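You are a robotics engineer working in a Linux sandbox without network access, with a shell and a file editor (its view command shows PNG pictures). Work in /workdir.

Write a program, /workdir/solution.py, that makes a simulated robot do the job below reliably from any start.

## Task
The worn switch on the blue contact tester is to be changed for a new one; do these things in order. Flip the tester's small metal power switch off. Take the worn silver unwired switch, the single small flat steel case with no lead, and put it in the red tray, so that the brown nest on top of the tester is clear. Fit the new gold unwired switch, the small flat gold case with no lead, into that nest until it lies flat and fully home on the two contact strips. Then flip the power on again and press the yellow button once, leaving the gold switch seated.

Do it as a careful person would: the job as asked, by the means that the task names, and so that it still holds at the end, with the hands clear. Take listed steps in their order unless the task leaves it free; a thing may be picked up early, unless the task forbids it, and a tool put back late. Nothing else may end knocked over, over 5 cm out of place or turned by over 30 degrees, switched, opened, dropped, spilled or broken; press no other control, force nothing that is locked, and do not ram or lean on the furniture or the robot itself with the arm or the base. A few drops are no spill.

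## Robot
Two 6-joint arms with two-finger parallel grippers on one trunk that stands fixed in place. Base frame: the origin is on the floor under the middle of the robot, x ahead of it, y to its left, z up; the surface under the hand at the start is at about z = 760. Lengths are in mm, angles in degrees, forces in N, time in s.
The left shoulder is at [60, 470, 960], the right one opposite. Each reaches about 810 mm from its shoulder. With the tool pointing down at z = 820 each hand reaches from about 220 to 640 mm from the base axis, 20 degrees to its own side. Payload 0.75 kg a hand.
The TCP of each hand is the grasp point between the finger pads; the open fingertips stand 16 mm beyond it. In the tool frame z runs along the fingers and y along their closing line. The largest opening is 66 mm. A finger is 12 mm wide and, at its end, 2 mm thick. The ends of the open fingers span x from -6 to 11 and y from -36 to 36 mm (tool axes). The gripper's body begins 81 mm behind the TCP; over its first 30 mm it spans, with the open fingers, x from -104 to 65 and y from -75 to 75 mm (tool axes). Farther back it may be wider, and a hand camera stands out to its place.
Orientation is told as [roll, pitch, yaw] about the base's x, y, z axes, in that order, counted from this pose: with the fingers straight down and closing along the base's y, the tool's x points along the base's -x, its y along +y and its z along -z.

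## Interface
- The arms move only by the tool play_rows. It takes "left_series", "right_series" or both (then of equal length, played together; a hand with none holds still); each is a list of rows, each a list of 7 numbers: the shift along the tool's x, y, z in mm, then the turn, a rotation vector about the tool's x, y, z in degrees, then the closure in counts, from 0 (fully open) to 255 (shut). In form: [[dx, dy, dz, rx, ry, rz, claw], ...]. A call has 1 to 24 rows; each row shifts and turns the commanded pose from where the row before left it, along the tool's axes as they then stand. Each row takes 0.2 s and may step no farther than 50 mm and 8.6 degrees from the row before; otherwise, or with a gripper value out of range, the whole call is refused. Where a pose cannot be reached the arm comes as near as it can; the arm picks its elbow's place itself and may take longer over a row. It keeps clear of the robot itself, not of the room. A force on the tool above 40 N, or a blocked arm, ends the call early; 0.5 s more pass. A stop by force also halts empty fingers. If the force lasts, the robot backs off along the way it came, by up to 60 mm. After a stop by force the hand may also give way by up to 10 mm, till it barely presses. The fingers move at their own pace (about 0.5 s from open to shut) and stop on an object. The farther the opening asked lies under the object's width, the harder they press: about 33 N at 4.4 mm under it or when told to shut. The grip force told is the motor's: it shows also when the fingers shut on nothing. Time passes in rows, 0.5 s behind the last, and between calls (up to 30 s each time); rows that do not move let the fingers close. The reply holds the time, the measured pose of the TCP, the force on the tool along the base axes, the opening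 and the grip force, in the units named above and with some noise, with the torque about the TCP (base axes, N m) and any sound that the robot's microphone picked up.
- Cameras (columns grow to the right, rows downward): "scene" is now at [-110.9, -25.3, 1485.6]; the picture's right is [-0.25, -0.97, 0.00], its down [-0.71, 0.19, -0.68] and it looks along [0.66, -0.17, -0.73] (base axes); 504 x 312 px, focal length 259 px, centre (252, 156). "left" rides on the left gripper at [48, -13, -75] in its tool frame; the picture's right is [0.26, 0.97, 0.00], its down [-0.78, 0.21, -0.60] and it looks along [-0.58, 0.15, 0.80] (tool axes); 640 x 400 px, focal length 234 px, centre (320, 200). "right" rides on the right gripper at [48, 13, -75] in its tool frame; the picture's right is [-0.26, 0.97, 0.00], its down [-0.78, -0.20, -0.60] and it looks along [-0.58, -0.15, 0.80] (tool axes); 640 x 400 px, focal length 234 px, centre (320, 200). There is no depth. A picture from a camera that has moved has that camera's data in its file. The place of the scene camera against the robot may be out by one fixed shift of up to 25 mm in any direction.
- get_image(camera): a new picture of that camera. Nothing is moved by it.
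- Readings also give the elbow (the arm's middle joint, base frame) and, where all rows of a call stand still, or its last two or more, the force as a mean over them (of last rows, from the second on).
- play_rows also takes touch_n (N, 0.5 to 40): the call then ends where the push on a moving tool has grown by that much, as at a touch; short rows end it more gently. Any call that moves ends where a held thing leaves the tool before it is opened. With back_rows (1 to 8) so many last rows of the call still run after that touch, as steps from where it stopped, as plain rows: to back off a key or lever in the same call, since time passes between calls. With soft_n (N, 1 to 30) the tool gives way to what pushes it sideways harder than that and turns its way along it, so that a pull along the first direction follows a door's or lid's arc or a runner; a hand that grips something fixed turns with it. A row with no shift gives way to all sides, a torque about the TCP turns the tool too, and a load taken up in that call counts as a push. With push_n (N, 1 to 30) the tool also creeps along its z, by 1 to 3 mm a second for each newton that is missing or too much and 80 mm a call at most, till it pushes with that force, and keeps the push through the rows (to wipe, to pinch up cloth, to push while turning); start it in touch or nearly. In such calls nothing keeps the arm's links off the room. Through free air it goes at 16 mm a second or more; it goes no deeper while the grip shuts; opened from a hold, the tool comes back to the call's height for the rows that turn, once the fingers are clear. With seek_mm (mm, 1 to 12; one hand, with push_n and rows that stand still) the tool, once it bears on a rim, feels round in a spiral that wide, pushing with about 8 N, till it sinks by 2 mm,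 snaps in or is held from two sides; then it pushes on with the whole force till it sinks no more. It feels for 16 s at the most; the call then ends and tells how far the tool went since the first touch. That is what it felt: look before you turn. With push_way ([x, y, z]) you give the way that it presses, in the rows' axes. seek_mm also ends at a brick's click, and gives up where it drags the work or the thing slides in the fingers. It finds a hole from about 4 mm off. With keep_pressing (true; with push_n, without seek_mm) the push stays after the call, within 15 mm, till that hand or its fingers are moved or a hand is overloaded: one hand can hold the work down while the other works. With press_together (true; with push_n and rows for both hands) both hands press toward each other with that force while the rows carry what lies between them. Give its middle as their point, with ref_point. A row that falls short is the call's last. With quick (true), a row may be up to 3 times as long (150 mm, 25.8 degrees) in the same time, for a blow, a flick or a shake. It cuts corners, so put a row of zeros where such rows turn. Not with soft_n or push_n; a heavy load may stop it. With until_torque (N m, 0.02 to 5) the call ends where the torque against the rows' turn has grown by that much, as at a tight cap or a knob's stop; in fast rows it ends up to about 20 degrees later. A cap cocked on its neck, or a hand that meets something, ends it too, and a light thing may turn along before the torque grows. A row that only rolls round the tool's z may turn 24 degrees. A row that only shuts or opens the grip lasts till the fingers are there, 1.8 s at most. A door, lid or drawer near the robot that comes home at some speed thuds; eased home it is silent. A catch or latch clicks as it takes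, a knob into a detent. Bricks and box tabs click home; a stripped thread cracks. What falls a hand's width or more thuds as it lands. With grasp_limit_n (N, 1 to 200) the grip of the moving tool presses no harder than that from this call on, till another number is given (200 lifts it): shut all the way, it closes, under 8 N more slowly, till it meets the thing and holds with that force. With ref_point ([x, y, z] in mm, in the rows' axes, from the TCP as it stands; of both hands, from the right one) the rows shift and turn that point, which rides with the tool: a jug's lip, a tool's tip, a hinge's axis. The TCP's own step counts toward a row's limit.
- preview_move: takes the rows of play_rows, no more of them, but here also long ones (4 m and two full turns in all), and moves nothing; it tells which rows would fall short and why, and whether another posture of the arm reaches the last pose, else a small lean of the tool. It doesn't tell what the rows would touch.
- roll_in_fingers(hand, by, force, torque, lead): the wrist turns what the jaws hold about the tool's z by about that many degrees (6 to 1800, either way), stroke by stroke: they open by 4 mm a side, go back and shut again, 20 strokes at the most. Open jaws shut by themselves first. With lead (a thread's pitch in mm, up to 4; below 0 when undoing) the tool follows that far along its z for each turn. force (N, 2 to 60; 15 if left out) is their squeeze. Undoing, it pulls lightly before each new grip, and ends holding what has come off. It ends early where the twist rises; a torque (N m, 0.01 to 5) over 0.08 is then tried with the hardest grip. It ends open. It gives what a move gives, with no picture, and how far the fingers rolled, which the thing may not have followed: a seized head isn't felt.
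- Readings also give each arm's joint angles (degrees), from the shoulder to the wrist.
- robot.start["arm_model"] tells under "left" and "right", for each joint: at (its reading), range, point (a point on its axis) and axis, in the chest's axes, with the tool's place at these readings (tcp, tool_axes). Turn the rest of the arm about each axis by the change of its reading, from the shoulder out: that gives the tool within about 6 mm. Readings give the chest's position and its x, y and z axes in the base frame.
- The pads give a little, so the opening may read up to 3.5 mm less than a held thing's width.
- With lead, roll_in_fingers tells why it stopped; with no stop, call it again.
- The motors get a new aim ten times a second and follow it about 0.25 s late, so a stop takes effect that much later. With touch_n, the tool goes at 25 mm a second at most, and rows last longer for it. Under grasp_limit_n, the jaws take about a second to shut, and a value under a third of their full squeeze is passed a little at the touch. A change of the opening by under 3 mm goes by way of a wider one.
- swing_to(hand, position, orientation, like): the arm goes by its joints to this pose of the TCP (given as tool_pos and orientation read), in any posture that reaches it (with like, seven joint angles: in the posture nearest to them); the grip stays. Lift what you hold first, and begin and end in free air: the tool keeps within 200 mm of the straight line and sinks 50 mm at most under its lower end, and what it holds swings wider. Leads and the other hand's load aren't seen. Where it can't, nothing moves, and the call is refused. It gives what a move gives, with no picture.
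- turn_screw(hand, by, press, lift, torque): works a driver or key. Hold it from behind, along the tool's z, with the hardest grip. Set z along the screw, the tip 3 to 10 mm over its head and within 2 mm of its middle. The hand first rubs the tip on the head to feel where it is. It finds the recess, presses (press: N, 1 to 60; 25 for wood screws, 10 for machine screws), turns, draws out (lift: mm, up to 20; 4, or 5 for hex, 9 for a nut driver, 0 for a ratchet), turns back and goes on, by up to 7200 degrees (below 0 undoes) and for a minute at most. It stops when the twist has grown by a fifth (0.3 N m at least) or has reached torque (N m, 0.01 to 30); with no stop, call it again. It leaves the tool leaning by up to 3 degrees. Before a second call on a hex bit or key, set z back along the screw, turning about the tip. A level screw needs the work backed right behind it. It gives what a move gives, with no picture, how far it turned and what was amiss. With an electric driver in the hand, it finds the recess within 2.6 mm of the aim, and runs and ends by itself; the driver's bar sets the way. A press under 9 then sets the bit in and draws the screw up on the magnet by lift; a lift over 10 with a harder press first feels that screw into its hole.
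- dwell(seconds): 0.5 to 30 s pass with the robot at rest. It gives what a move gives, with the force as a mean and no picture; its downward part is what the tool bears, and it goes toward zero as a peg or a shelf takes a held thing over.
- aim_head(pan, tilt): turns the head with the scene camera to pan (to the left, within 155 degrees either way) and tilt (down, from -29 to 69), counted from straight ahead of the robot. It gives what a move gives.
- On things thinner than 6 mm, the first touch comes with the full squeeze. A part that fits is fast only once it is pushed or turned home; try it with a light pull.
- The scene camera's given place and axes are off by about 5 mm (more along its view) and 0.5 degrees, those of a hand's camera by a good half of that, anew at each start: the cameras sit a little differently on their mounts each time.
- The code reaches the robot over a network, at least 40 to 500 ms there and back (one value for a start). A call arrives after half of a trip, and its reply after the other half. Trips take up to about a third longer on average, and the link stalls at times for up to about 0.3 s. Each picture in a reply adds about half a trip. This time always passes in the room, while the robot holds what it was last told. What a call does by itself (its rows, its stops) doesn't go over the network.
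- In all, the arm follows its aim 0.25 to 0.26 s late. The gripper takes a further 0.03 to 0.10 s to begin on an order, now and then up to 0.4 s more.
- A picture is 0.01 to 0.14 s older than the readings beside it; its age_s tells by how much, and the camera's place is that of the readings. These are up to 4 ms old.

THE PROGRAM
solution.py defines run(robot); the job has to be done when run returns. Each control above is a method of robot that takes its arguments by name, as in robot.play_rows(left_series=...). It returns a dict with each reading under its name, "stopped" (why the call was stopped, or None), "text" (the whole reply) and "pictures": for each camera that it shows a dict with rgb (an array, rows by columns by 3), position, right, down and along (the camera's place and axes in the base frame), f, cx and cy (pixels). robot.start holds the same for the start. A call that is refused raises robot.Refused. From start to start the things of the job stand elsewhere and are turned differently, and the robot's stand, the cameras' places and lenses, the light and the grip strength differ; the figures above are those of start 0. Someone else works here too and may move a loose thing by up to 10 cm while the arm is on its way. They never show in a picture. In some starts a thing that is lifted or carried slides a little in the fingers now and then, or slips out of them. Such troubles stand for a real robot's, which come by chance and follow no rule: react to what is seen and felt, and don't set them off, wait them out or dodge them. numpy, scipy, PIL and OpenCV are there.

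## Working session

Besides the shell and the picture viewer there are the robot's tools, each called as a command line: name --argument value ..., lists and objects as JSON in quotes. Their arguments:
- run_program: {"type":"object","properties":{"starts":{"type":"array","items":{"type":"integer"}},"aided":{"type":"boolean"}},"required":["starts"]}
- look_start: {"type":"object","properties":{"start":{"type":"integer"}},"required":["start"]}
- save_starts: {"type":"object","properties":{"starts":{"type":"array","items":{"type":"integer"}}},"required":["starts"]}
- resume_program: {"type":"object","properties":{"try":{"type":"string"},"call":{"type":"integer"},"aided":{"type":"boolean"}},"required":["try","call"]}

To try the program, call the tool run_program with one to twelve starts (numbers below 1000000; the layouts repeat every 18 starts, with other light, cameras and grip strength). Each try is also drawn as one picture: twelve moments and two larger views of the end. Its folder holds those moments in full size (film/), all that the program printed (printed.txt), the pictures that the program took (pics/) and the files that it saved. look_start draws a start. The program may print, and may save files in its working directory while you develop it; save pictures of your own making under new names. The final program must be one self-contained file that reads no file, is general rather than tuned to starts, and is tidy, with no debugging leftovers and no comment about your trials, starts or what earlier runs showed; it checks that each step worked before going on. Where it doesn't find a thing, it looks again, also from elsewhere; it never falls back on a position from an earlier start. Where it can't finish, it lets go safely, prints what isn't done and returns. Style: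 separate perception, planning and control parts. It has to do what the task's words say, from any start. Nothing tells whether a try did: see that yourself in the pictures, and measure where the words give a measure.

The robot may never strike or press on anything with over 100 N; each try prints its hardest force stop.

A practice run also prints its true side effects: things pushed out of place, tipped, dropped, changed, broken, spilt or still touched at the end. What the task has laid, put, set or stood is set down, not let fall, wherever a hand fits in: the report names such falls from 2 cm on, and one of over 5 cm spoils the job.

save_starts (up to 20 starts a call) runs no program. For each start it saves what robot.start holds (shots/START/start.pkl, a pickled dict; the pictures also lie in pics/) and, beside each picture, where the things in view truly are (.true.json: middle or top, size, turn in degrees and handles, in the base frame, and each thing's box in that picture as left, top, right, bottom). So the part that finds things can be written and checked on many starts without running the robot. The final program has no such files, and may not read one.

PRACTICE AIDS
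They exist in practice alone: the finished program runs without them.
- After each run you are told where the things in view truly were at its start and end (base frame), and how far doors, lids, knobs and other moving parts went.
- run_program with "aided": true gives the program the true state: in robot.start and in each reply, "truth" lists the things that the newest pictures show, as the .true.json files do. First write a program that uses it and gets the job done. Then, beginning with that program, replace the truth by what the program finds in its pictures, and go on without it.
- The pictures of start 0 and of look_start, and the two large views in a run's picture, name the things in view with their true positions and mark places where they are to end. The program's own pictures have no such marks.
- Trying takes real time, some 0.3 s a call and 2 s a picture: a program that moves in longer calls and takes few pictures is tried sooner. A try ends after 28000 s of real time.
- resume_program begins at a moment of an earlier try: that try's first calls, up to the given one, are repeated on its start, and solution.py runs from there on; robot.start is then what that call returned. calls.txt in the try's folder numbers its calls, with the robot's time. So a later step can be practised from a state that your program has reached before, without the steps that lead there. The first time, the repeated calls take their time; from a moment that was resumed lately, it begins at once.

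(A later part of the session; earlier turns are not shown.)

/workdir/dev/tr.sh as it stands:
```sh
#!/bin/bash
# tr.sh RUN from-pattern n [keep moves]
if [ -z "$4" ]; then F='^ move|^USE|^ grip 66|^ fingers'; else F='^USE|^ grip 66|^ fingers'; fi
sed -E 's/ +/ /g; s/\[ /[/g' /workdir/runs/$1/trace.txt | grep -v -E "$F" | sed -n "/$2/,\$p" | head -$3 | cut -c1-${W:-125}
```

```bash
cd /workdir; f(){ grep -E "^(TASK|DROP|RESULT|PLANSTROKE|PRINT|TOPPLE|FOUND|  true|  touch|  STOP)" runs/$1/trace.txt | sed -E 's/ +/ /g; s/\[ /[/g; s/( true [^t]*t[0-9]+) .*/\1/' | cut -c1-95 | uniq; }; echo == 0; f 024_start0 | awk '/^TASK/{n++} n==1' | head -20; echo == 16; f 024_start16 | sed -n '/^TASK/,$p' | head -36; W=110 dev/tr.sh 024_start16 '^DRAG' 14 m
```

```text
== 0
TASK recover
 true [-66. -75. -72.] y-124 t0
FOUND [-65. -75.2 -72. ] y57.2 t0.0 q2.06 silver
PLANSTROKE 25 ('right', 15, 24) [-65. -75.2 -64. ] shift [-60. 0. 0.] room [16 60]
 touch True
 true [-116. -73. -72.] y-123 t0
FOUND [-115.2 -73. -72. ] y56.3 t0.0 q1.93 silver
PRINT silver switch: the case was not seen there; looking again
 true [-116. -73. -72.] y-123 t0
FOUND [-114.8 -72.8 -72. ] y56.2 t0.0 q1.96 silver
 touch True
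PRINT silver switch: the fingers did not close squarely on the case; looking again
 true [-116. -73. -72.] y-123 t0
FOUND [-115.1 -72.6 -72. ] y55.8 t0.0 q2.01 silver
 touch True
 true [-179. -249. -68.] y-151 t0
FOUND [-178.4 -248.7 -69. ] y28.4 t0.0 q1.93 silver
RESULT recover: ok looks 7-30 drag 1 topple 0 mishap 2 stop 0
 true [-179. -249. -68.] y-151 t0
FOUND [-178.2 -249. -69. ] y28.6 t0.0 q1.97 silver
== 16
TASK recover
 true [-77. -272. -72.] y-35 t0
FOUND [-75.3 -271.8 -72. ] y145.2 t0.0 q1.80 silver
PLANSTROKE 18 ('right', 0, 16) [-75.3 -271.8 -64. ] shift [-42.5 -73.6 0. ] room [28 60]
 touch True
 true [-80. -280. -72.] y-34 t0
FOUND [-78.4 -283.2 -72. ] y146.7 t0.0 q1.97 silver
PLANSTROKE 14 ('right', 0, 16) [-78.4 -283.2 -64. ] shift [-42.5 -73.6 0. ] room [28 60]
 touch True
 true [-85. -288. -72.] y-34 t0
FOUND [-82.6 -292.6 -72. ] y146.4 t0.0 q1.73 silver
PLANSTROKE 11 ('right', 0, 16) [-82.6 -292.6 -64. ] shift [-30. -52. 0.] room [32 60]
 touch True
 true [-83. -288. -72.] y-34 t0
FOUND [-79.8 -288.1 -72. ] y147.3 t0.0 q2.02 silver
PLANSTROKE 14 ('right', 0, 8) [-79.8 -288.1 -64. ] shift [-42.5 -73.6 0. ] room [32 60]
 touch True
 true [-85. -293. -72.] y-33 t0
FOUND [32.7 -409.8 -72. ] y104.0 t0.0 q1.75 unknown
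TOPPLE
PLANSTROKE 251 ('right', 0, 0) [32.7 -409.8 -53. ] shift [-23.3 -5.7 0. ] room [0 0]
 STOP stopped in row 15 (right hand): the force on the tool passed its limit at 58 N (the readi
 true [-85. -293. -72.] y-33 t0
FOUND [23.5 -433.4 -72. ] y95.2 t0.0 q1.75 unknown
TOPPLE
PLANSTROKE 250 ('right', 15, 0) [23.5 -433.4 -53. ] shift [-23.9 -2.1 0. ] room [0 0]
 STOP stopped in row 12 (right hand): the force on the tool passed its limit at 47 N (the readi
 true [-85. -293. -72.] y-33 t0
FOUND [28.4 -422.2 -72. ] y94.4 t0.0 q1.75 unknown
TOPPLE
PLANSTROKE 250 ('right', 15, 0) [28.4 -422.2 -53. ] shift [-23.9 -1.7 0. ] room [0 0]
 STOP stopped in row 22 (right hand): the force on the tool passed its limit at 61 N (the readi
 true [-85. -293. -72.] y-33 t0
FOUND [59.6 -430.1 -72. ] y97.3 t0.0 q1.75 unknown
TOPPLE
PLANSTROKE 263 ('right', 0, 8) [59.6 -430.1 -53. ] shift [-23.8 -3. 0. ] room [0 0]
DRAG
PLANSTROKE 18 ('right', 0, 16) [-75.3 -271.8 -64. ] shift [-42.5 -73.6 0. ] room [28 60]
 grip 0 r tip[-190. -288.3 45.3] h31 l1 w0.0
 move t146.3 r tip[-75.4 -270.5 -41.2] h0 l16 w0.0 miss [-0.1 1.3 1.4] 
 move t147.4 r tip[-74.5 -271.8 -52. ] h-0 l16 w0.0 miss [0.7 0. 0.6] 
 move t148.8 r tip[-73.6 -270.8 -64. ] h0 l16 w0.0 miss [1.6 1. -1.4] {'press': 6.0} [-8.3, -9.1, 12.3]
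 touch True
 move t153.4 r tip[-114. -342.6 -70.7] h0 l17 w0.0 miss [0.8 1.3 0.3] 
LET_GO
 move t156.1 r tip[-143.5 -344.2 44.8] h1 l17 w0.0 miss [0.2 -0.4 1.7] 
LOCATE silver
 move t158.0 r tip[-163.8 -325.6 44.3] h0 l0 w0.0 miss [0.6 0. 1.3] 
 look#15 r tip[-164.8 -326.4 44.8] h-0 l0 w65.5
 true [-80. -280. -72.] y-34 t0 [-220. -40. -72.] y-171 t0
```

```bash
cd /workdir && awk '/^TASK/{n++} n==1' runs/024_start0/trace.txt | sed -n '/^FOUND \[-115.2/,$p' | sed -E 's/ +/ /g; s/\[ /[/g' | grep -v -E "true|tray|^LET|^UNB|^LOC|^PICK" | cut -c1-125 | head -46
```

```text
FOUND [-115.2 -73. -72. ] y56.3 t0.0 q1.93 silver
PLAN 13 ('right', 58, 8) direct
 grip 48 r tip[-146.2 -69.6 44.2] h15 l10 w48.0
 move t107.3 r tip[-115. -71.7 -41.6] h57 l8 w48.0 miss [0.3 1.2 -0.3] 
 look#12 r tip[-114.9 -72.4 -42. ] h57 l8 w48.0
 cases 760 | [-113.3 -71.3 -72. ] y55.6 t0.0 q1.73 silver 
 move t109.5 r tip[-111.8 -70. -57.6] h57 l8 w48.0 miss [1.4 1.3 0.7] 
 look#13 r tip[-112.1 -71.2 -57.9] h57 l8 w48.0
PRINT silver switch: the case was not seen there; looking again
 move t112.6 r tip[-119.2 -81.6 40.1] h57 l8 w48.0 miss [-0. 0.2 -2.9] 
 move t115.9 r tip[-192.9 -75.3 45.2] h15 l11 w48.0 miss [0.2 -0.8 1.3] 
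 grip 66 r tip[-192.9 -75.3 45.5] h15 l11 w66.0
 look#14 r tip[-193. -75.3 45.3] h15 l11 w66.0
 cases 760 | [-158.1 -31.5 -72. ] y89.4 t0.0 q2.15 gold | [-115.7 -73.2 -72. ] y55.7 t0.0 q1.62 silver 
 move t120.0 r tip[-145.5 -69.7 47.4] h15 l10 w66.0 miss [-1.1 0.7 3.5] 
 grip 66 r tip[-145.5 -69.7 47.4] h15 l10 w66.0
 look#15 r tip[-145.5 -69.9 46.9] h15 l10 w66.0
 correct [0.1 0.4 0.2] [-0. 0. -0.1] doubt 6
 cases 760 | [-158.4 -31.2 -72. ] y89.9 t0.0 q2.05 gold | [-115.2 -72.7 -72. ] y56.0 t0.0 q1.95 silver 
 cases 832 | [46.5 -37.8 0. ] y93.7 t0.0 q1.61 silver crowded
 move t123.4 r tip[-142.5 -96.8 41. ] h30 l10 w66.0 miss [0.2 -0. -2.9] 
 grip 66 r tip[-142.5 -96.8 41. ] h30 l10 w66.0
 look#16 r tip[-142.7 -97.6 40.7] h30 l10 w66.0
 correct [0.1 -0.5 -0.8] [0.2 -0. 0.1] doubt 6
 cases 760 | [-158. -31.4 -72. ] y89.9 t0.0 q2.08 gold | [-114.8 -72.8 -72. ] y56.2 t0.0 q1.96 silver 
 cases 832 | [46.2 -51.1 0. ] y91.3 t0.0 q1.65 silver crowded
FOUND [-114.8 -72.8 -72. ] y56.2 t0.0 q1.96 silver
PLAN 50 ('right', -33, 8) direct
 grip 48 r tip[-142.4 -97.5 40.6] h30 l10 w48.0
 move t130.7 r tip[-114.4 -73. -40.7] h-33 l8 w48.0 miss [0.4 -0.1 0.6] 
 look#17 r tip[-114.1 -72.4 -41.4] h-33 l8 w48.0
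 cases 760 | [-114.9 -72.5 -72. ] y56.8 t0.0 q2.12 silver 
 move t132.8 r tip[-115.5 -73. -60.3] h-32 l8 w48.0 miss [-0.5 -0.5 -2. ] 
 look#18 r tip[-114.8 -72.3 -60.5] h-32 l8 w48.0
 cases 760 | [-114.7 -72.9 -72. ] y56.4 t0.0 q1.86 silver 
 move t134.5 r tip[-115.8 -73.7 -72. ] h-32 l8 w46.5 miss [-1. -0.8 -0.7] {'press': 6.0} [6.7, 12.8, 14.0]
 touch True
 correct z -2.1
 move nudge t137.5 r tip[-115. -69.6 -65.2] h-32 l8 w48.0 miss [0.6 2.3 3.1]
 move nudge t138.5 r tip[-116.6 -71.3 -69.9] h-32 l8 w48.0 miss [-0.8 0.6 -1.6]
 move nudge t139.5 r tip[-114.3 -71.3 -67.6] h-32 l8 w48.0 miss [1.4 0.6 0.7]
 grip 0 r tip[-113.8 -70.1 -64.5] h-32 l8 w0.0
PRINT silver switch: the fingers did not close squarely on the case; looking again
 move t143.4 r tip[-125.4 -62.5 42.5] h-32 l8 w0.0 miss [-0.5 0.5 -0.5] 
 move t146.1 r tip[-192.6 -75.5 44. ] h15 l10 w0.0 miss [0.6 -0.9 0.1] 
 grip 66 r tip[-193.2 -76. 44.3] h15 l11 w66.0
```

```bash
cd /workdir; wc -l src/*.py; ls runs | tail -20; cat src/a_geometry.py
```

```text
  181 src/a_geometry.py
  500 src/b_perception.py
  299 src/c_planning.py
  264 src/d_control.py
  514 src/e_job.py
 1758 total
019_start11
019_start14
019_start15
019_start16
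019_start17
020_start16
020_start17
020_start20
020_start22
020_start26
021_start22
022_start0
022_start16
022_start22
022_start6
023_start0
023_start17
023_start22
024_start0
024_start16
"""Change the worn silver switch on the blue contact tester for the new gold one.

The arms' readings are millimetres and degrees off, so the tester itself is the ruler: its
outlines are fitted to the hand cameras' pictures, which tells where a hand truly is, and the
switch cases and the tray are found in that frame.  Lengths are in mm, angles in degrees.

Parts: geometry and shapes, perception, planning, control, the job.
"""
from collections import namedtuple
from contextlib import suppress
from copy import copy
from itertools import product

import cv2
import numpy as np
from scipy.ndimage import gaussian_filter1d, maximum_filter
from scipy.spatial import cKDTree
from scipy.spatial.transform import Rotation

# ======================================================================================
# Geometry and shapes
# ======================================================================================

UP = np.array([0.0, 0.0, 1.0])
FINGERS_DOWN = np.diag([-1.0, 1.0, -1.0])


def turn(rotation_vector):
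    return Rotation.from_rotvec(rotation_vector, degrees=True).as_matrix()


def turn_between(start, end):
    """Rotation vector, in base axes, that takes one orientation to another."""
    return Rotation.from_matrix(end @ start.T).as_rotvec(degrees=True)


def wrap(angle, period=360.0):
    return (angle + period / 2) % period - period / 2


def compass(angle):
    return np.array([np.cos(np.radians(angle)), np.sin(np.radians(angle)), 0.0])


def bearing(vector):
    return np.degrees(np.arctan2(vector[1], vector[0]))


def length(vector):
    return np.linalg.norm(vector, axis=-1)


def between(points, xs, ys, margin):
    """Whether points lie over a rectangle that is widened by margin."""
    x, y = points[..., 0], points[..., 1]
    return (x > xs[0] - margin) & (x < xs[1] + margin) & (y > ys[0] - margin) & (y < ys[1] + margin)


def lattice(half_spans, step):
    """Offsets on a regular grid that reaches half_spans either way along x, y and z."""
    axes = [np.arange(-(span // step), span // step + 1) * step for span in half_spans]
    return np.stack(np.meshgrid(*axes, indexing="ij"), -1).reshape(-1, 3)


def square_grid(half_span, step):
    """A level lattice, kept in rows along x and columns along y."""
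    offsets = lattice((half_span, half_span, 0), step)
    return offsets.reshape(round(len(offsets) ** 0.5), -1, 3)


class Pose:
    """A rigid frame: origin p and axes R (as columns)."""

    def __init__(self, p, R=None):
        self.p = np.array(p, float)
        self.R = np.eye(3) if R is None else R

    @classmethod
    def level(cls, p, yaw):
        return cls(p, turn(UP * yaw))

    @property
    def yaw(self):
        return bearing(self.R[:, 0])

    @property
    def tilt(self):
        return np.degrees(np.arccos(min(1.0, abs(self.R[2, 2]))))

    def __matmul__(self, other):
        return Pose(self.place(other.p), self.R @ other.R)

    def inverse(self):
        return Pose(-self.R.T @ self.p, self.R.T)

    def place(self, points):
        return np.asarray(points, float) @ self.R.T + self.p

    def local(self, points):
        return (np.asarray(points, float) - self.p) @ self.R

    def shifted(self, offset):
        return Pose(self.p + offset, self.R)

    def displaced(self, step):
        """The pose after a shift (first three numbers) and a turn about its origin (last three)."""
        return Pose(self.p + step[:3], turn(step[3:]) @ self.R)

    def displacement_to(self, other):
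        return np.r_[other.p - self.p, turn_between(self.R, other.R)]


def block(xs, ys, zs):
    return np.array([[x, y, z] for z in zs for x in xs for y in ys], float)


def drum(x, y, radius, zs):
    return np.array([[x, y, z] + radius * compass(a) for z in zs for a in range(0, 360, 20)])


# A part is a convex solid.  Its tint weighs log(R, G, B) so that the part outscores its
# surroundings; PLAIN stands for a contrast of any kind.
Part = namedtuple("Part", "corners tint")
PLAIN, WARM, RED, DARK = (0, 0, 0), (1, 0, -1), (1, -1, 0), (-0.15, -0.15, -0.15)

BENCH_Z = 760.0

# The tester's frame: origin in the middle of the nest's pocket, level with the nest's rim;
# x towards the display, y to the left, z up.
RIM_HEIGHT = 72.0
PANEL_Z, POCKET_Z = -9.2, -2.0
NEST_HALF = np.array([22.4, 27.3])
POCKET_HALF = np.array([12.5, 15.0])
HOUSING_X, HOUSING_Y = (-47.0, 107.0), (-159.0, 55.0)
BUTTON_TOP = np.array([-3.0, -72.0, -0.6])
TESTER_MIDDLE = np.array([20.0, -50.0, 0.0])
DISPLAY_MIDDLE = np.array([63.0, -12.0, PANEL_Z + 0.6])
LEVER_PIVOT = np.array([-3.0, -125.0, -6.0])
LEVER_LENGTH, LEVER_THROW = 22.0, 18.0
HOUSING = block(HOUSING_X, HOUSING_Y, (-RIM_HEIGHT, 0))
TESTER_PARTS = (
    Part(block((-43.7, 103.8), (-155.5, 51.8), [PANEL_Z]), WARM),
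    Part(block((48.4, 77.7), (-62.8, 38.7), [PANEL_Z + 0.6]), DARK),
    Part(block((-22.4, 22.4), (-27.35, 27.35), (PANEL_Z, -0.35)), RED),
    Part(drum(*BUTTON_TOP[:2], 11.8, (PANEL_Z + 0.5, BUTTON_TOP[2])), WARM),
)

# The tester is bolted to the bench, beside a heater; these are in its frame too.
HEATER_X, HEATER_Y, HEATER_Z = (-47.0, 140.0), (-480.0, -208.0), 10.0
BENCH_FRONT_X = -305.0

# A switch case's frame: origin in the middle of its underside, x along its length.
CASE_SIZE = np.array([24.0, 19.0, 8.0])
CASE_BLOCK = block((-12, 12), (-9.5, 9.5), (0, 8))
CASE_PARTS = (
    Part(block((-11.7, 11.7), (-9.2, 9.2), [8.0]), PLAIN),
    Part(block((-12.0, 12.0), (-9.5, 9.5), (0.5, 7.5)), PLAIN),
)

# The tray's frame: origin in the middle of its underside, x along its length.
TRAY_HALF, TRAY_HEIGHT, TRAY_FLOOR = np.array([75.0, 60.0]), 40.0, 3.0
TRAY_BLOCK = block((-75, 75), (-60, 60), (0, TRAY_HEIGHT))

# One finger in the tool's frame, with y counted outwards from its pad.
FINGER_END = np.array([[8, 0.26, 16], [-2, 0, 15.2], [12.75, 12.7, -9.5], [-10.7, 2.35, -9.5]])
FINGER_HULLS = (
    np.array([[8, 0, 16], [-2, 0, 15.2], [14, 16, -16], [-27, 7, -58], [21, 0, -58],
              [21, 30, -58], [-27, 30, -40]], float),
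    np.array([[13, 10, -22], [16, 22, -27], [24, 30, -38], [27, 30, -50], [24, 31, -60],
              [11, 38, -66], [-27, 30, -58], [25, 0, -50]], float),
)
FULL_OPENING = 66.0
TIP, TIP_HALF_WIDTH = np.array([3.0, 0.0, 16.0]), 5.0
GRIPPER_BODY = np.vstack([lattice((85, 75, 0), 17.0) + [-19, 0, -81],
                          lattice((20, 40, 0), 20.0) + [50, 0, -65]])
SIGHT_LINE = np.linspace([18, 0, -2], [34, 0, -48], 6)  # from a case between the fingers to the camera


def both_fingers(points, opening):
    """The given points of one finger, placed on each of the two."""
    return [(points + [0, opening / 2, 0]) * [1, side, 1] for side in (-1, 1)]
```

```bash
cd /workdir; cat src/c_planning.py
```

```text
# ======================================================================================
# Planning
# ======================================================================================

TRAVEL_Z = BENCH_Z + 115.0
GRASP_OPENING = 48.0
LEANS = (0, 8, 16, 24, 32)
MOST_CROWDING = 100.0

# Where a case may be set down: spots for the middle of its underside, each with a cost, the
# yaws that it may have there, and by how much it may tilt as it touches down.
Site = namedtuple("Site", "spots yaws tilts")
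Option = namedtuple("Option", "cost arm pose")


class Chain:
    """The kinematics of one arm, in the frame of its motors' readings."""

    USED = [0, 1, 3, 4, 5, 6]

    def __init__(self, start, side):
        model = start["arm_model"][side]
        chest = Pose(start["chest position"], np.array(start["chest axes"], float).T)
        axes = np.array(model["axis"], float)[self.USED] @ chest.R.T
        self.axes = axes / length(axes)[:, None]
        self.points = chest.place(model["point"])[self.USED]
        self.home = np.array(model["at"], float)[self.USED]
        tool_axes = Rotation.from_matrix(np.array(model["tool_axes"], float).T).as_matrix()
        self.tool = chest @ Pose(model["tcp"], tool_axes)
        self.shoulder, elbow, wrist = self.points[[1, 2, 4]]
        self.wrist = self.tool.local(wrist)
        self.arm_length = length(elbow - self.shoulder) + length(wrist - elbow)

    def forward(self, joints):
        """The tool's pose and its Jacobian (mm and degrees per degree)."""
        carried, axes, points = Pose([0, 0, 0]), [], []
        for axis, point, R in zip(self.axes, self.points,
                                  turn(self.axes * (joints - self.home)[:, None])):
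            axes.append(carried.R @ axis)
            points.append(carried.place(point))
            carried = carried @ Pose(point - R @ point, R)
        tool = carried @ self.tool
        return tool, np.hstack([np.radians(np.cross(axes, tool.p - points)), axes]).T

    def spare_reach(self, pose):
        return self.arm_length - length(pose.place(self.wrist) - self.shoulder)

    def within_reach(self, pose):
        """The pose, drawn in towards the shoulder if it would stretch the arm too far."""
        outwards = pose.place(self.wrist) - self.shoulder
        return pose.shifted(outwards / length(outwards) * min(0, self.spare_reach(pose) - 6))

    def inverse(self, pose, guess):
        """The joints near guess that give this pose."""
        joints = np.array(guess, float)
        for _ in range(40):
            tool, jacobian = self.forward(joints)
            error = tool.displacement_to(pose)
            if abs(error).max() < 0.02:
                break
            step = np.linalg.solve(jacobian.T @ jacobian + 1e-4 * np.eye(6), jacobian.T @ error)
            joints += step / max(1.0, abs(step).max() / 20)
        return wrap(joints)

    def posture(self, pose):
        """The joints for a pose with the elbow up and the forearm hardly rolled."""
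        guess = self.home.copy()
        guess[0] += self.axes[0, 2] * wrap(self.outwards(pose) - self.outwards(self.tool))
        guess[5] += bearing(self.forward(guess)[0].R[:, 1]) - bearing(pose.R[:, 1])
        return self.inverse(self.within_reach(pose), guess)

    def outwards(self, pose):
        return bearing(pose.place(self.wrist) - self.shoulder)


class Workplace:
    """What stands on the bench, as far as it bears on where cases lie and hands fit."""

    def __init__(self, tester, tray, clutter):
        self.tester, self.tray = tester, tray
        self.clutter = cKDTree(clutter[:, :2])

    def over_tester(self, points, margin=0.0):
        return between(self.tester.local(points), HOUSING_X, HOUSING_Y, margin)

    def over_nest(self, points, margin=0.0):
        return (abs(self.tester.local(points)[..., :2]) < NEST_HALF + margin).all(-1)

    def over_tray(self, points, margin=0.0):
        return (abs(self.tray.local(points)[..., :2]) < TRAY_HALF + margin).all(-1)

    def over_pocket(self, point):
        """Whether a case that has its middle here lies about in the pocket."""
        return abs(self.tester.local(point)[:2]).max() < 4.5

    def in_clutter(self, points, margin):
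        return self.clutter.query(points[..., :2])[0] < margin

    def support(self, point):
        """Height of what a case would lie on at this point, leaving the pocket aside."""
        if self.over_tester(point):
            return self.tester.p[2] + (0 if self.over_nest(point) else PANEL_Z)
        return BENCH_Z + (TRAY_FLOOR if self.over_tray(point) else 0)

    def relief(self, points, margin):
        """Height of the tallest obstacle within margin of each point."""
        local, rim = self.tester.local(points), self.tester.p[2]
        tray_walls = self.over_tray(points, margin) & ~self.over_tray(points, -7 - margin)
        obstacles = [
            (length((local - LEVER_PIVOT)[..., :2]) < 9 + margin, rim + LEVER_PIVOT[2] + LEVER_LENGTH),
            (between(local, HEATER_X, HEATER_Y, margin), rim + HEATER_Z),
            (length((local - BUTTON_TOP)[..., :2]) < 12 + margin, rim),
            (self.over_nest(points, margin), rim),
            (self.over_tester(points, margin), rim + PANEL_Z),
            (tray_walls, BENCH_Z + TRAY_HEIGHT)]
        return np.select(*zip(*obstacles), BENCH_Z)

    def elbow_room(self, points):
        """How far (up to 60 mm) points are from anything higher, from wires and the bench's edge."""
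        inland = self.tester.local(points)[..., 0] - BENCH_FRONT_X
        return 4 * sum((self.relief(points, margin) < points[..., 2]) & (inland > margin)
                       & ~self.in_clutter(points, margin - 20) for margin in range(4, 61, 4))

    def crowding(self, points):
        """A cost for how far these points of a hand reach into or near other things."""
        depths = [np.clip(self.relief(points, margin) - points[:, 2], 0, 10).max()
                  for margin in (4, 9, 16)]
        wires = self.in_clutter(points, 10) & (points[:, 2] < BENCH_Z + 75)
        return np.dot(depths, [20, 4, 1]) + 150 * wires.mean()

    def nest_site(self):
        return Site([(self.tester.place(POCKET_Z * UP), 0)], self.tester.yaw + np.array([90, 270]), [0])

    def tray_site(self):
        offsets = lattice((1, 1, 0), 1.0) * [30, 16, 0]
        spots = [(self.tray.place(offset + TRAY_FLOOR * UP), length(offset) / 4) for offset in offsets]
        return Site(spots, np.arange(0, 360, 30), [0, -12, 12])

    def handover_site(self, other_case):
        """Free spots of the bench between the two arms."""
        points = lattice((45, 105, 0), 15.0) + [345, 15, BENCH_Z]
        room = np.minimum(self.clutter.query(points[:, :2])[0], length(points - other_case))
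        costs = np.maximum(0, 80 - room) + abs(points[:, 1]) / 10 + abs(points[:, 0] - 335) / 5
        for margin in (20, 40, 60, 80):
            costs += 25 * (self.over_tray(points, margin) | self.over_tester(points, margin))
        return Site([(points[index], 0) for index in np.argsort(costs)[:2]], [90, 270], [0])


def hand_points(opening):
    """Points of the fingers and the gripper's body, in the tool's frame."""
    edges = [TIP + share * (FINGER_HULLS[0][2:] - TIP) for share in (0.15, 0.3, 0.5, 0.75, 1)]
    finger = np.vstack([FINGER_HULLS[0][:2] + [0, 2, 0], *edges, FINGER_HULLS[1]])
    return np.vstack([*both_fingers(finger, opening), GRIPPER_BODY])


SHUT_HAND, RELEASING_HAND = hand_points(0.0), hand_points(32.0)
GRASPING_HAND = np.vstack([hand_points(GRASP_OPENING), SIGHT_LINE])


def stance(point, heading, lean):
    """The tool's pose with the fingertips' lowest edge on the level of point and centred there.

    The camera is behind the fingers as seen along heading, the closing line is level and across
    it, and the fingertips lean ahead by lean.
    """
    axes = turn(UP * heading) @ turn([0, -lean, 0]) @ FINGERS_DOWN
    return Pose(point + UP * TIP_HALF_WIDTH * abs(axes[2, 0]) - axes @ TIP, axes)


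def heading_of(pose):
    return wrap(bearing(pose.R[:, 1]) - 90)


def raised(pose):
    """The pose drawn back along the fingers until they are clear of everything on the bench."""
    shortfall = max(0.0, TRAVEL_Z - pose.place(TIP)[2])
    return pose.shifted(pose.R[:, 2] * shortfall / pose.R[2, 2])


def trunk_gap(pose):
    """How much nearer to the robot's trunk a hand at this pose could come."""
    return pose.place([0, 0, -120])[0] - np.interp(abs(heading_of(pose)), (0, 40), (212, 234))


def strain(arm, pose):
    """A cost for a posture: a stretched arm is unsteady, and a leaning or turned hand sees less."""
    reading = arm.as_reading(pose)
    spare, gap = arm.chain.spare_reach(reading), trunk_gap(reading)
    roll = abs(wrap(heading_of(pose) - arm.chain.outwards(reading)))
    if spare < 12 or gap < 0 or roll > 150:
        return np.inf
    return (max(0, 65 - spare, spare - 270) ** 2 / 40 + max(0, 20 - gap) + pose.tilt ** 2 / 50
            + heading_of(pose) ** 2 / 800 + roll / 15)


def cheapest(options):
    return min(options, key=lambda option: option.cost, default=Option(np.inf, None, None))


def plan_setting_down(arm, workplace, site, twist, lean):
    """How to set down a case that was gripped with this lean and twist (heading less its yaw)."""
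    options = []
    for (spot, cost), yaw, tilt in product(site.spots, site.yaws, site.tilts):
        if 0 <= lean + tilt <= LEANS[-1] + 1:
            pose = stance(spot, yaw + twist, lean + tilt)
            options.append(Option(cost + abs(tilt) / 2 + strain(arm, pose), arm, pose))
    best = cheapest([])
    for cost, _, pose in sorted(options, key=lambda option: option.cost):
        if cost < best.cost:
            best = cheapest([best, Option(cost + workplace.crowding(pose.place(RELEASING_HAND)), arm, pose)])
    return best


def plan_delivery(arm, workplace, site):
    """The tool's pose that sets the case in this arm's hand down at a site, or None."""
    hand = arm.load.inverse()
    pose = plan_setting_down(arm, workplace, site, heading_of(hand), min(hand.tilt, LEANS[-1])).pose
    return pose and pose.shifted(pose.R @ (TIP - arm.load.p) - UP * TIP_HALF_WIDTH * abs(pose.R[2, 0]))


def plan_grasp(arms, workplace, case, site, shunned=()):
    """The arm and grasp that best take a case to a site; shunned grasps have failed before."""
    options = []
    for lean, arm, twist in product(LEANS, arms, (0, 90, 180, 270)):
        pose = stance(np.r_[case.p[:2], workplace.support(case.p)], case.yaw + twist, lean)
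        cost = strain(arm, pose) + 40 * sum(length(turn_between(pose.R, axes)) < 30 for axes in shunned)
        if cost < cheapest(options).cost:
            crowding = workplace.crowding(pose.place(GRASPING_HAND))
            cost += crowding if crowding < MOST_CROWDING else np.inf
        if cost < cheapest(options).cost:
            cost += plan_setting_down(arm, workplace, site, twist, lean).cost
            options.append(Option(cost, arm, pose))
    return cheapest(options)


def plan_transfer(arms, workplace, case, goal, handover, shunned):
    """A grasp and a site: the goal itself, or the handover site if going direct is too awkward."""
    direct = plan_grasp(arms, workplace, case, goal, shunned)
    if direct.cost > 60:
        stopover = plan_grasp(arms, workplace, case, handover, shunned)
        onward = plan_grasp(arms, workplace, Pose.level(handover.spots[0][0], 90), goal)
        if stopover.cost + onward.cost + 30 < direct.cost:
            return stopover, handover
    return direct, goal


def way_out(workplace, top):
    """The shortest level shift that takes a case, given by the middle of its top, into the open."""
    def worth(shift):
        room = workplace.elbow_room(top + np.linspace(0, 1, 15)[:, None] * shift)
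        beyond = top + shift * (1 + 15 / length(shift))
        if room.min() < min(room[0], 12) or workplace.support(beyond) != workplace.support(top):
            return -np.inf
        return 2 * min(room[-1], 52) + room.mean() / 2 - length(shift) / 8

    return max((far * compass(angle) for far in (25, 40, 60, 85, 115, 150) for angle in range(0, 360, 15)),
               key=worth)


def plan_stroke(arms, workplace, start, shift):
    """The easiest way to set the shut fingertips on a point and take them along by shift."""
    options = []
    for arm, heading, lean in product(arms, range(-90, 91, 15), range(-16, 33, 8)):
        poses = [stance(point, heading, lean) for point in np.linspace(start, start + shift, 5)]
        cost = max(strain(arm, poses[0]), strain(arm, poses[-1]))
        if cost < cheapest(options).cost:
            crowding = max(workplace.crowding(pose.place(SHUT_HAND)) for pose in poses)
            if crowding < 3 * MOST_CROWDING:
                options.append(Option(cost + crowding, arm, poses[0]))
    return cheapest(options)


def search_pattern(leads):
    """Points to look at for a lost thing: the leads, round the first, then all over the bench."""
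    likely = [leads[index] for index in distinct_best(-np.arange(len(leads)), np.array(leads), 4, 30.0)]
    around = leads[0] + np.array([[55, 0, 0], [-70, 0, 0], [20, 90, 0], [20, -90, 0], [110, 0, 0]])
    everywhere = lattice((70, 280, 0), 70.0)[::2] + [340, 30, BENCH_Z]
    return [*likely, *around, *sorted(everywhere, key=lambda point: length(point - leads[0]))]


def plan_vantage(arms, target, height, swing=0.0, holding=False):
    """A pose this high over target from which the camera sees it between the open fingers, or
    beneath what they hold; swing turns the view for a look from elsewhere."""
    options = []
    for arm, lean, heading in product(arms, range(0, 51, 10), range(-60, 61, 15)):
        pose = stance(target, heading, lean)
        sight = pose.R @ (TIP + [30 if holding else 6, 0, 0] - arm.camera)
        pose = pose.shifted(sight * max(height, TRAVEL_Z - target[2]) / sight[2])
        pose = pose.shifted([max(0, 15 - trunk_gap(arm.as_reading(pose))), 0, 0])
        options.append(Option(strain(arm, pose) + abs(heading - swing) / 2.5, arm, pose))
    return cheapest(options)


def plan_touch(arms, point, headings):
    """The easiest way to bring the fingertips to a point, with one of these headings."""
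    poses = [stance(point, heading, lean) for heading in headings for lean in range(0, 41, 5)]
    return cheapest(Option(strain(arm, pose), arm, pose) for arm in arms for pose in poses)
```

```bash
cd /workdir; cat src/d_control.py
```

```text
# ======================================================================================
# Control
# ======================================================================================

class Calibration:
    """How an arm's true pose departs from its readings, learnt from sightings of the tester.

    The unknowns are the zeros of the six joints, the camera's seat on the hand and the place of
    the shoulder.  An error is a shift and a turn of the hand, in base axes.
    """

    SPREAD = np.array([2.5, 0.5, 0.5, 2, 2, 2, 2, 2, 2, 0.3, 0.3, 0.3, 18, 18, 2])
    NOISE = np.array([1, 1, 1, 0.25, 0.25, 0.25])

    def __init__(self, chain):
        self.chain, self.sightings = chain, []
        self.unknowns, self.covariance = np.zeros(15), np.diag(self.SPREAD ** 2)
        self.remainder = np.zeros(6)

    def sensitivity(self, joints):
        tool, jacobian = self.chain.forward(joints)
        return np.hstack([jacobian, np.kron(np.eye(2), tool.R), np.eye(6, 3)])

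    def error(self, joints):
        return self.sensitivity(joints) @ self.unknowns + self.remainder

    def doubt(self, joints):
        """How far (mm) the hand may truly be from where it is reckoned to be."""
        gain = self.sensitivity(joints)[:3]
        return min(45.0, 3 + 2.5 * np.trace(gain @ self.covariance @ gain.T) ** 0.5)

    def learn(self, joints, error):
        """Fit the unknowns anew to all sightings, giving little weight to stray ones."""
        self.sightings.append((self.sensitivity(joints) / self.NOISE[:, None], error / self.NOISE))
        gains, errors = map(np.array, zip(*self.sightings))
        weights = np.ones(len(errors))
        for _ in range(5):
            self.covariance = np.linalg.inv(np.einsum("n,nij,nik", weights, gains, gains)
                                            + np.diag(self.SPREAD ** -2))
            self.unknowns = self.covariance @ np.einsum("n,nij,ni", weights, gains, errors)
            weights = 1 / (1 + ((gains @ self.unknowns - errors) ** 2).mean(1) / 2)
        self.remainder += error - self.error(joints)


class Arm:
    """One arm: its true pose as far as the pictures have told it, and moves in that frame."""

    def __init__(self, robot, side):
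        self.robot, self.side = robot, side
        self.chain = Chain(robot.start, side)
        self.calibration = Calibration(self.chain)
        self.clicks = 0
        self.take_in(robot.start)
        self.aim, self.closure = self.joints, 0
        self.load, self.origin = None, None
        self.fingertips = np.zeros(3)
        self.mount = self.reading.inverse() @ camera_pose(robot.start["pictures"][side])
        self.portraits = [robot.start["pictures"][side]["rgb"]]
        self.rest = stance(np.array([270, self.chain.shoulder[1] * 0.75, BENCH_Z + 280]), 0, 0)

    # ---- what is known of the arm ----

    def take_in(self, reply):
        angles = Rotation.from_euler("xyz", reply[f"{self.side}_orientation"], degrees=True)
        self.reading = Pose(reply[f"{self.side}_tool_pos"], angles.as_matrix() @ FINGERS_DOWN)
        self.joints = self.chain.inverse(
            self.reading, np.array(reply[f"{self.side}_joint angles"])[Chain.USED])
        self.error = self.calibration.error(self.joints)
        self.opening, self.force = reply[f"{self.side}_width"], reply[f"{self.side}_force"]
        self.clicks += "click" in str(reply.get("heard"))

    @property
    def hand(self):
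        """The frame that carries the camera; the fingers stand a little off it."""
        return self.reading.displaced(self.error)

    @property
    def pose(self):
        return self.hand @ Pose(self.fingertips)

    @property
    def camera(self):
        return self.mount.p - self.fingertips

    @property
    def holding(self):
        return self.closure == 255 and self.opening > 3.0

    @property
    def parked(self):
        return length(self.pose.p - self.rest.p) < 40

    def as_reading(self, pose):
        """The reading that stands for a true pose, going by the error in the present posture."""
        return (pose @ Pose(-self.fingertips)).displaced(-self.error)

    def reading_at(self, pose):
        """The reading that stands for a true pose, going by the error in the posture there."""
        error = self.calibration.error(self.chain.posture(self.as_reading(pose)))
        return (pose @ Pose(-self.fingertips)).displaced(-error)

    def correct(self, correction):
        """Learn from a correction that carries the hand from its reckoned pose to its true one."""
        self.error = self.reading.displacement_to(correction @ self.hand)
        self.calibration.learn(self.joints, self.error)

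    def correct_height(self, rise):
        self.calibration.remainder[2] += rise
        self.error = self.calibration.error(self.joints)

    def look(self):
        """A view from the hand's camera; the first few also tell how it sits to the fingers."""
        calibrating = self.closure == 0 and len(self.portraits) < 5
        if calibrating:
            self.take_in(self.robot.dwell(seconds=1.0))
        picture = self.robot.get_image(camera=self.side)["pictures"][self.side]
        if calibrating:
            self.calibrate(picture)
        self.reading = camera_pose(picture) @ self.mount.inverse()
        view = View(picture, self.hand @ self.mount)
        view.hide([self.pose.place(finger) for hull in FINGER_HULLS
                   for finger in both_fingers(hull, self.opening)])
        return view

    def calibrate(self, picture):
        """In the mean of several pictures the room blurs while the open fingers stay sharp."""
        self.portraits.append(picture["rgb"])
        blend = View({**picture, "rgb": np.mean(self.portraits, axis=0)}, self.mount)
        fingers, share = fit_fingers(blend, Pose([0, 0, 0]), FULL_OPENING)
        if share > 0.7:
            self.fingertips = fingers.place(TIP) - TIP

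    # ---- moves ----

    def leverage(self, joints):
        """How far the tool sinks (mm) for a degree of the shoulder."""
        return -self.chain.forward(joints)[1][2, 1]

    def sinking(self, depth):
        """The turn of the shoulder alone that lowers the tool by depth."""
        return np.array([0, depth / self.leverage(self.joints), 0, 0, 0, 0])

    def within_backlash(self, slack, joints):
        """Friction holds each joint up to so far behind its command; most of all the shoulder,
        and the more so the farther it reaches."""
        most = np.array([0.14, 0.6 + self.leverage(joints) / 17.5, 0.5, 0.13, 0.24, 0.18])
        return np.clip(slack, -most, most)

    def play(self, rows):
        """Play rows; False if they were cut short."""
        for first in range(0, len(rows), 24):
            series = [[*map(float, row), self.closure] for row in rows[first:first + 24]]
            reply = self.robot.play_rows(**{f"{self.side}_series": series})
            self.take_in(reply)
            if reply["stopped"] or any("out of reach" in key for key in reply):
                self.aim = self.joints
                return False
        return True

    def command(self, aims, pressing=False):
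        """Lead the motors' aim through these joint postures; False if it was cut short."""
        poses = [self.chain.forward(aim)[0] for aim in (self.aim, *aims)]
        self.aim = aims[-1]
        whole = self.play([row for step in zip(poses, poses[1:]) for row in rows_between(*step)])
        if not pressing:
            self.aim = self.joints + self.within_backlash(self.aim - self.joints, self.joints)
        return whole

    def trace(self, goals):
        """Joint postures along straight lines through the goals, slowing into each."""
        path, here, joints = [], self.reading, self.joints
        for goal in goals:
            end = self.chain.posture(goal)
            count = max(length(goal.p - here.p) / 28, abs(end - joints).max() / 6)
            shares = np.linspace(0, 1, int(count) + 2)[1:]
            if count > 0.5:
                shares = np.r_[shares[:-1], 1 - np.array([0.4, 0.1, 0]) / len(shares)]
            for share in shares:
                guess = joints + share * (end - joints)
                pose = Pose(here.p + share * (goal.p - here.p), self.chain.forward(guess)[0].R)
                path.append(self.chain.inverse(self.chain.within_reach(pose), guess))
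            here, joints = goal, end
        return path

    def move(self, *goals, press=0.0):
        """Go through the goals in one sweep, taking up the joints' backlash on the way.

        With press the shoulder is then told to sink so many mm more, which the soft arm turns
        into about as many newtons on what it meets.
        """
        joints, slack, aims = self.joints, self.aim - self.joints, []
        for posture in self.trace([self.reading_at(goal) for goal in goals]):
            slack = self.within_backlash(slack, posture) + 12 * (posture - joints)
            joints, slack = posture, self.within_backlash(slack, posture)
            aims.append(joints + slack)
        if press:
            aims.append(aims[-1] + self.sinking(press))
        return self.command(aims, pressing=press > 0)

    def nudge(self, goal):
        """Make a small correction without the shoulder, whose friction lets it move only in
        jumps of several mm; the tool's lean gives a little instead."""
        target, weights = self.as_reading(goal), np.array([1, 1, 1, 0.4, 0.4, 0.4])
        error = self.reading.displacement_to(target)
        jacobian = self.chain.forward(self.joints)[1] * [1, 0, 1, 1, 1, 1]
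        step = np.linalg.lstsq(weights[:, None] * jacobian, weights * error, rcond=None)[0]
        return self.command([self.joints + step + self.within_backlash(12 * step, self.joints)])

    def settle(self, goal, across=1.5, upright=2.5):
        """Move to a goal and correct until the tool is within these distances of it; False if
        the arm was stopped."""
        for _ in range(6):
            miss = self.pose.p - goal.p
            far = length(miss) > 8 or length(turn_between(self.pose.R, goal.R)) > 3
            if not far and length(miss[:2]) <= across and abs(miss[2]) <= upright:
                break
            if not (self.move if far else self.nudge)(goal):
                return False
        return True

    def travel(self, goal):
        """Go to a goal over everything on the bench; False if the arm was stopped on the way."""
        here = self.pose
        if length((goal.p - here.p)[:2]) < 15 and length(turn_between(here.R, goal.R)) < 12:
            return self.move(goal)
        return self.move(*[raised(end) for end in (here, goal) if raised(end).p[2] > end.p[2] + 5],
                         goal)

    def touch_down(self, goal, doubt):
        """Sink to a goal, and up to doubt (mm) beyond, until something bears the tool."""
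        borne = False
        for depth in np.arange(0, doubt + 1, 5.0):
            lower = goal.shifted(-depth * UP)
            if not self.move(lower, press=6.0):
                break
            height, borne = self.pose.p[2], self.force[2] > 24
            if not borne and height > lower.p[2] - 2.5:
                self.command([self.aim + self.sinking(6.0)], pressing=True)
                borne = self.pose.p[2] > height - 1.5
            if borne:
                break
        self.command([self.joints])
        return borne

    def grip(self, opening):
        closure = round(255 * (1 - opening / FULL_OPENING))
        if closure != self.closure:
            self.closure = closure
            self.play([np.zeros(6)])

    def park(self):
        for _ in range(3):
            if not self.parked:
                self.travel(self.rest)


def rows_between(start, end):
    """The fewest rows (without closure) that take a command from one pose to another."""
    twist = Rotation.from_matrix(start.R.T @ end.R).as_rotvec(degrees=True)
    count = 1 + int(max(length(end.p - start.p) / 49, length(twist) / 8.5))
    return [np.r_[(end.p - start.p) @ start.R @ turn(twist * step / count), twist] / count
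            for step in range(count)]
```

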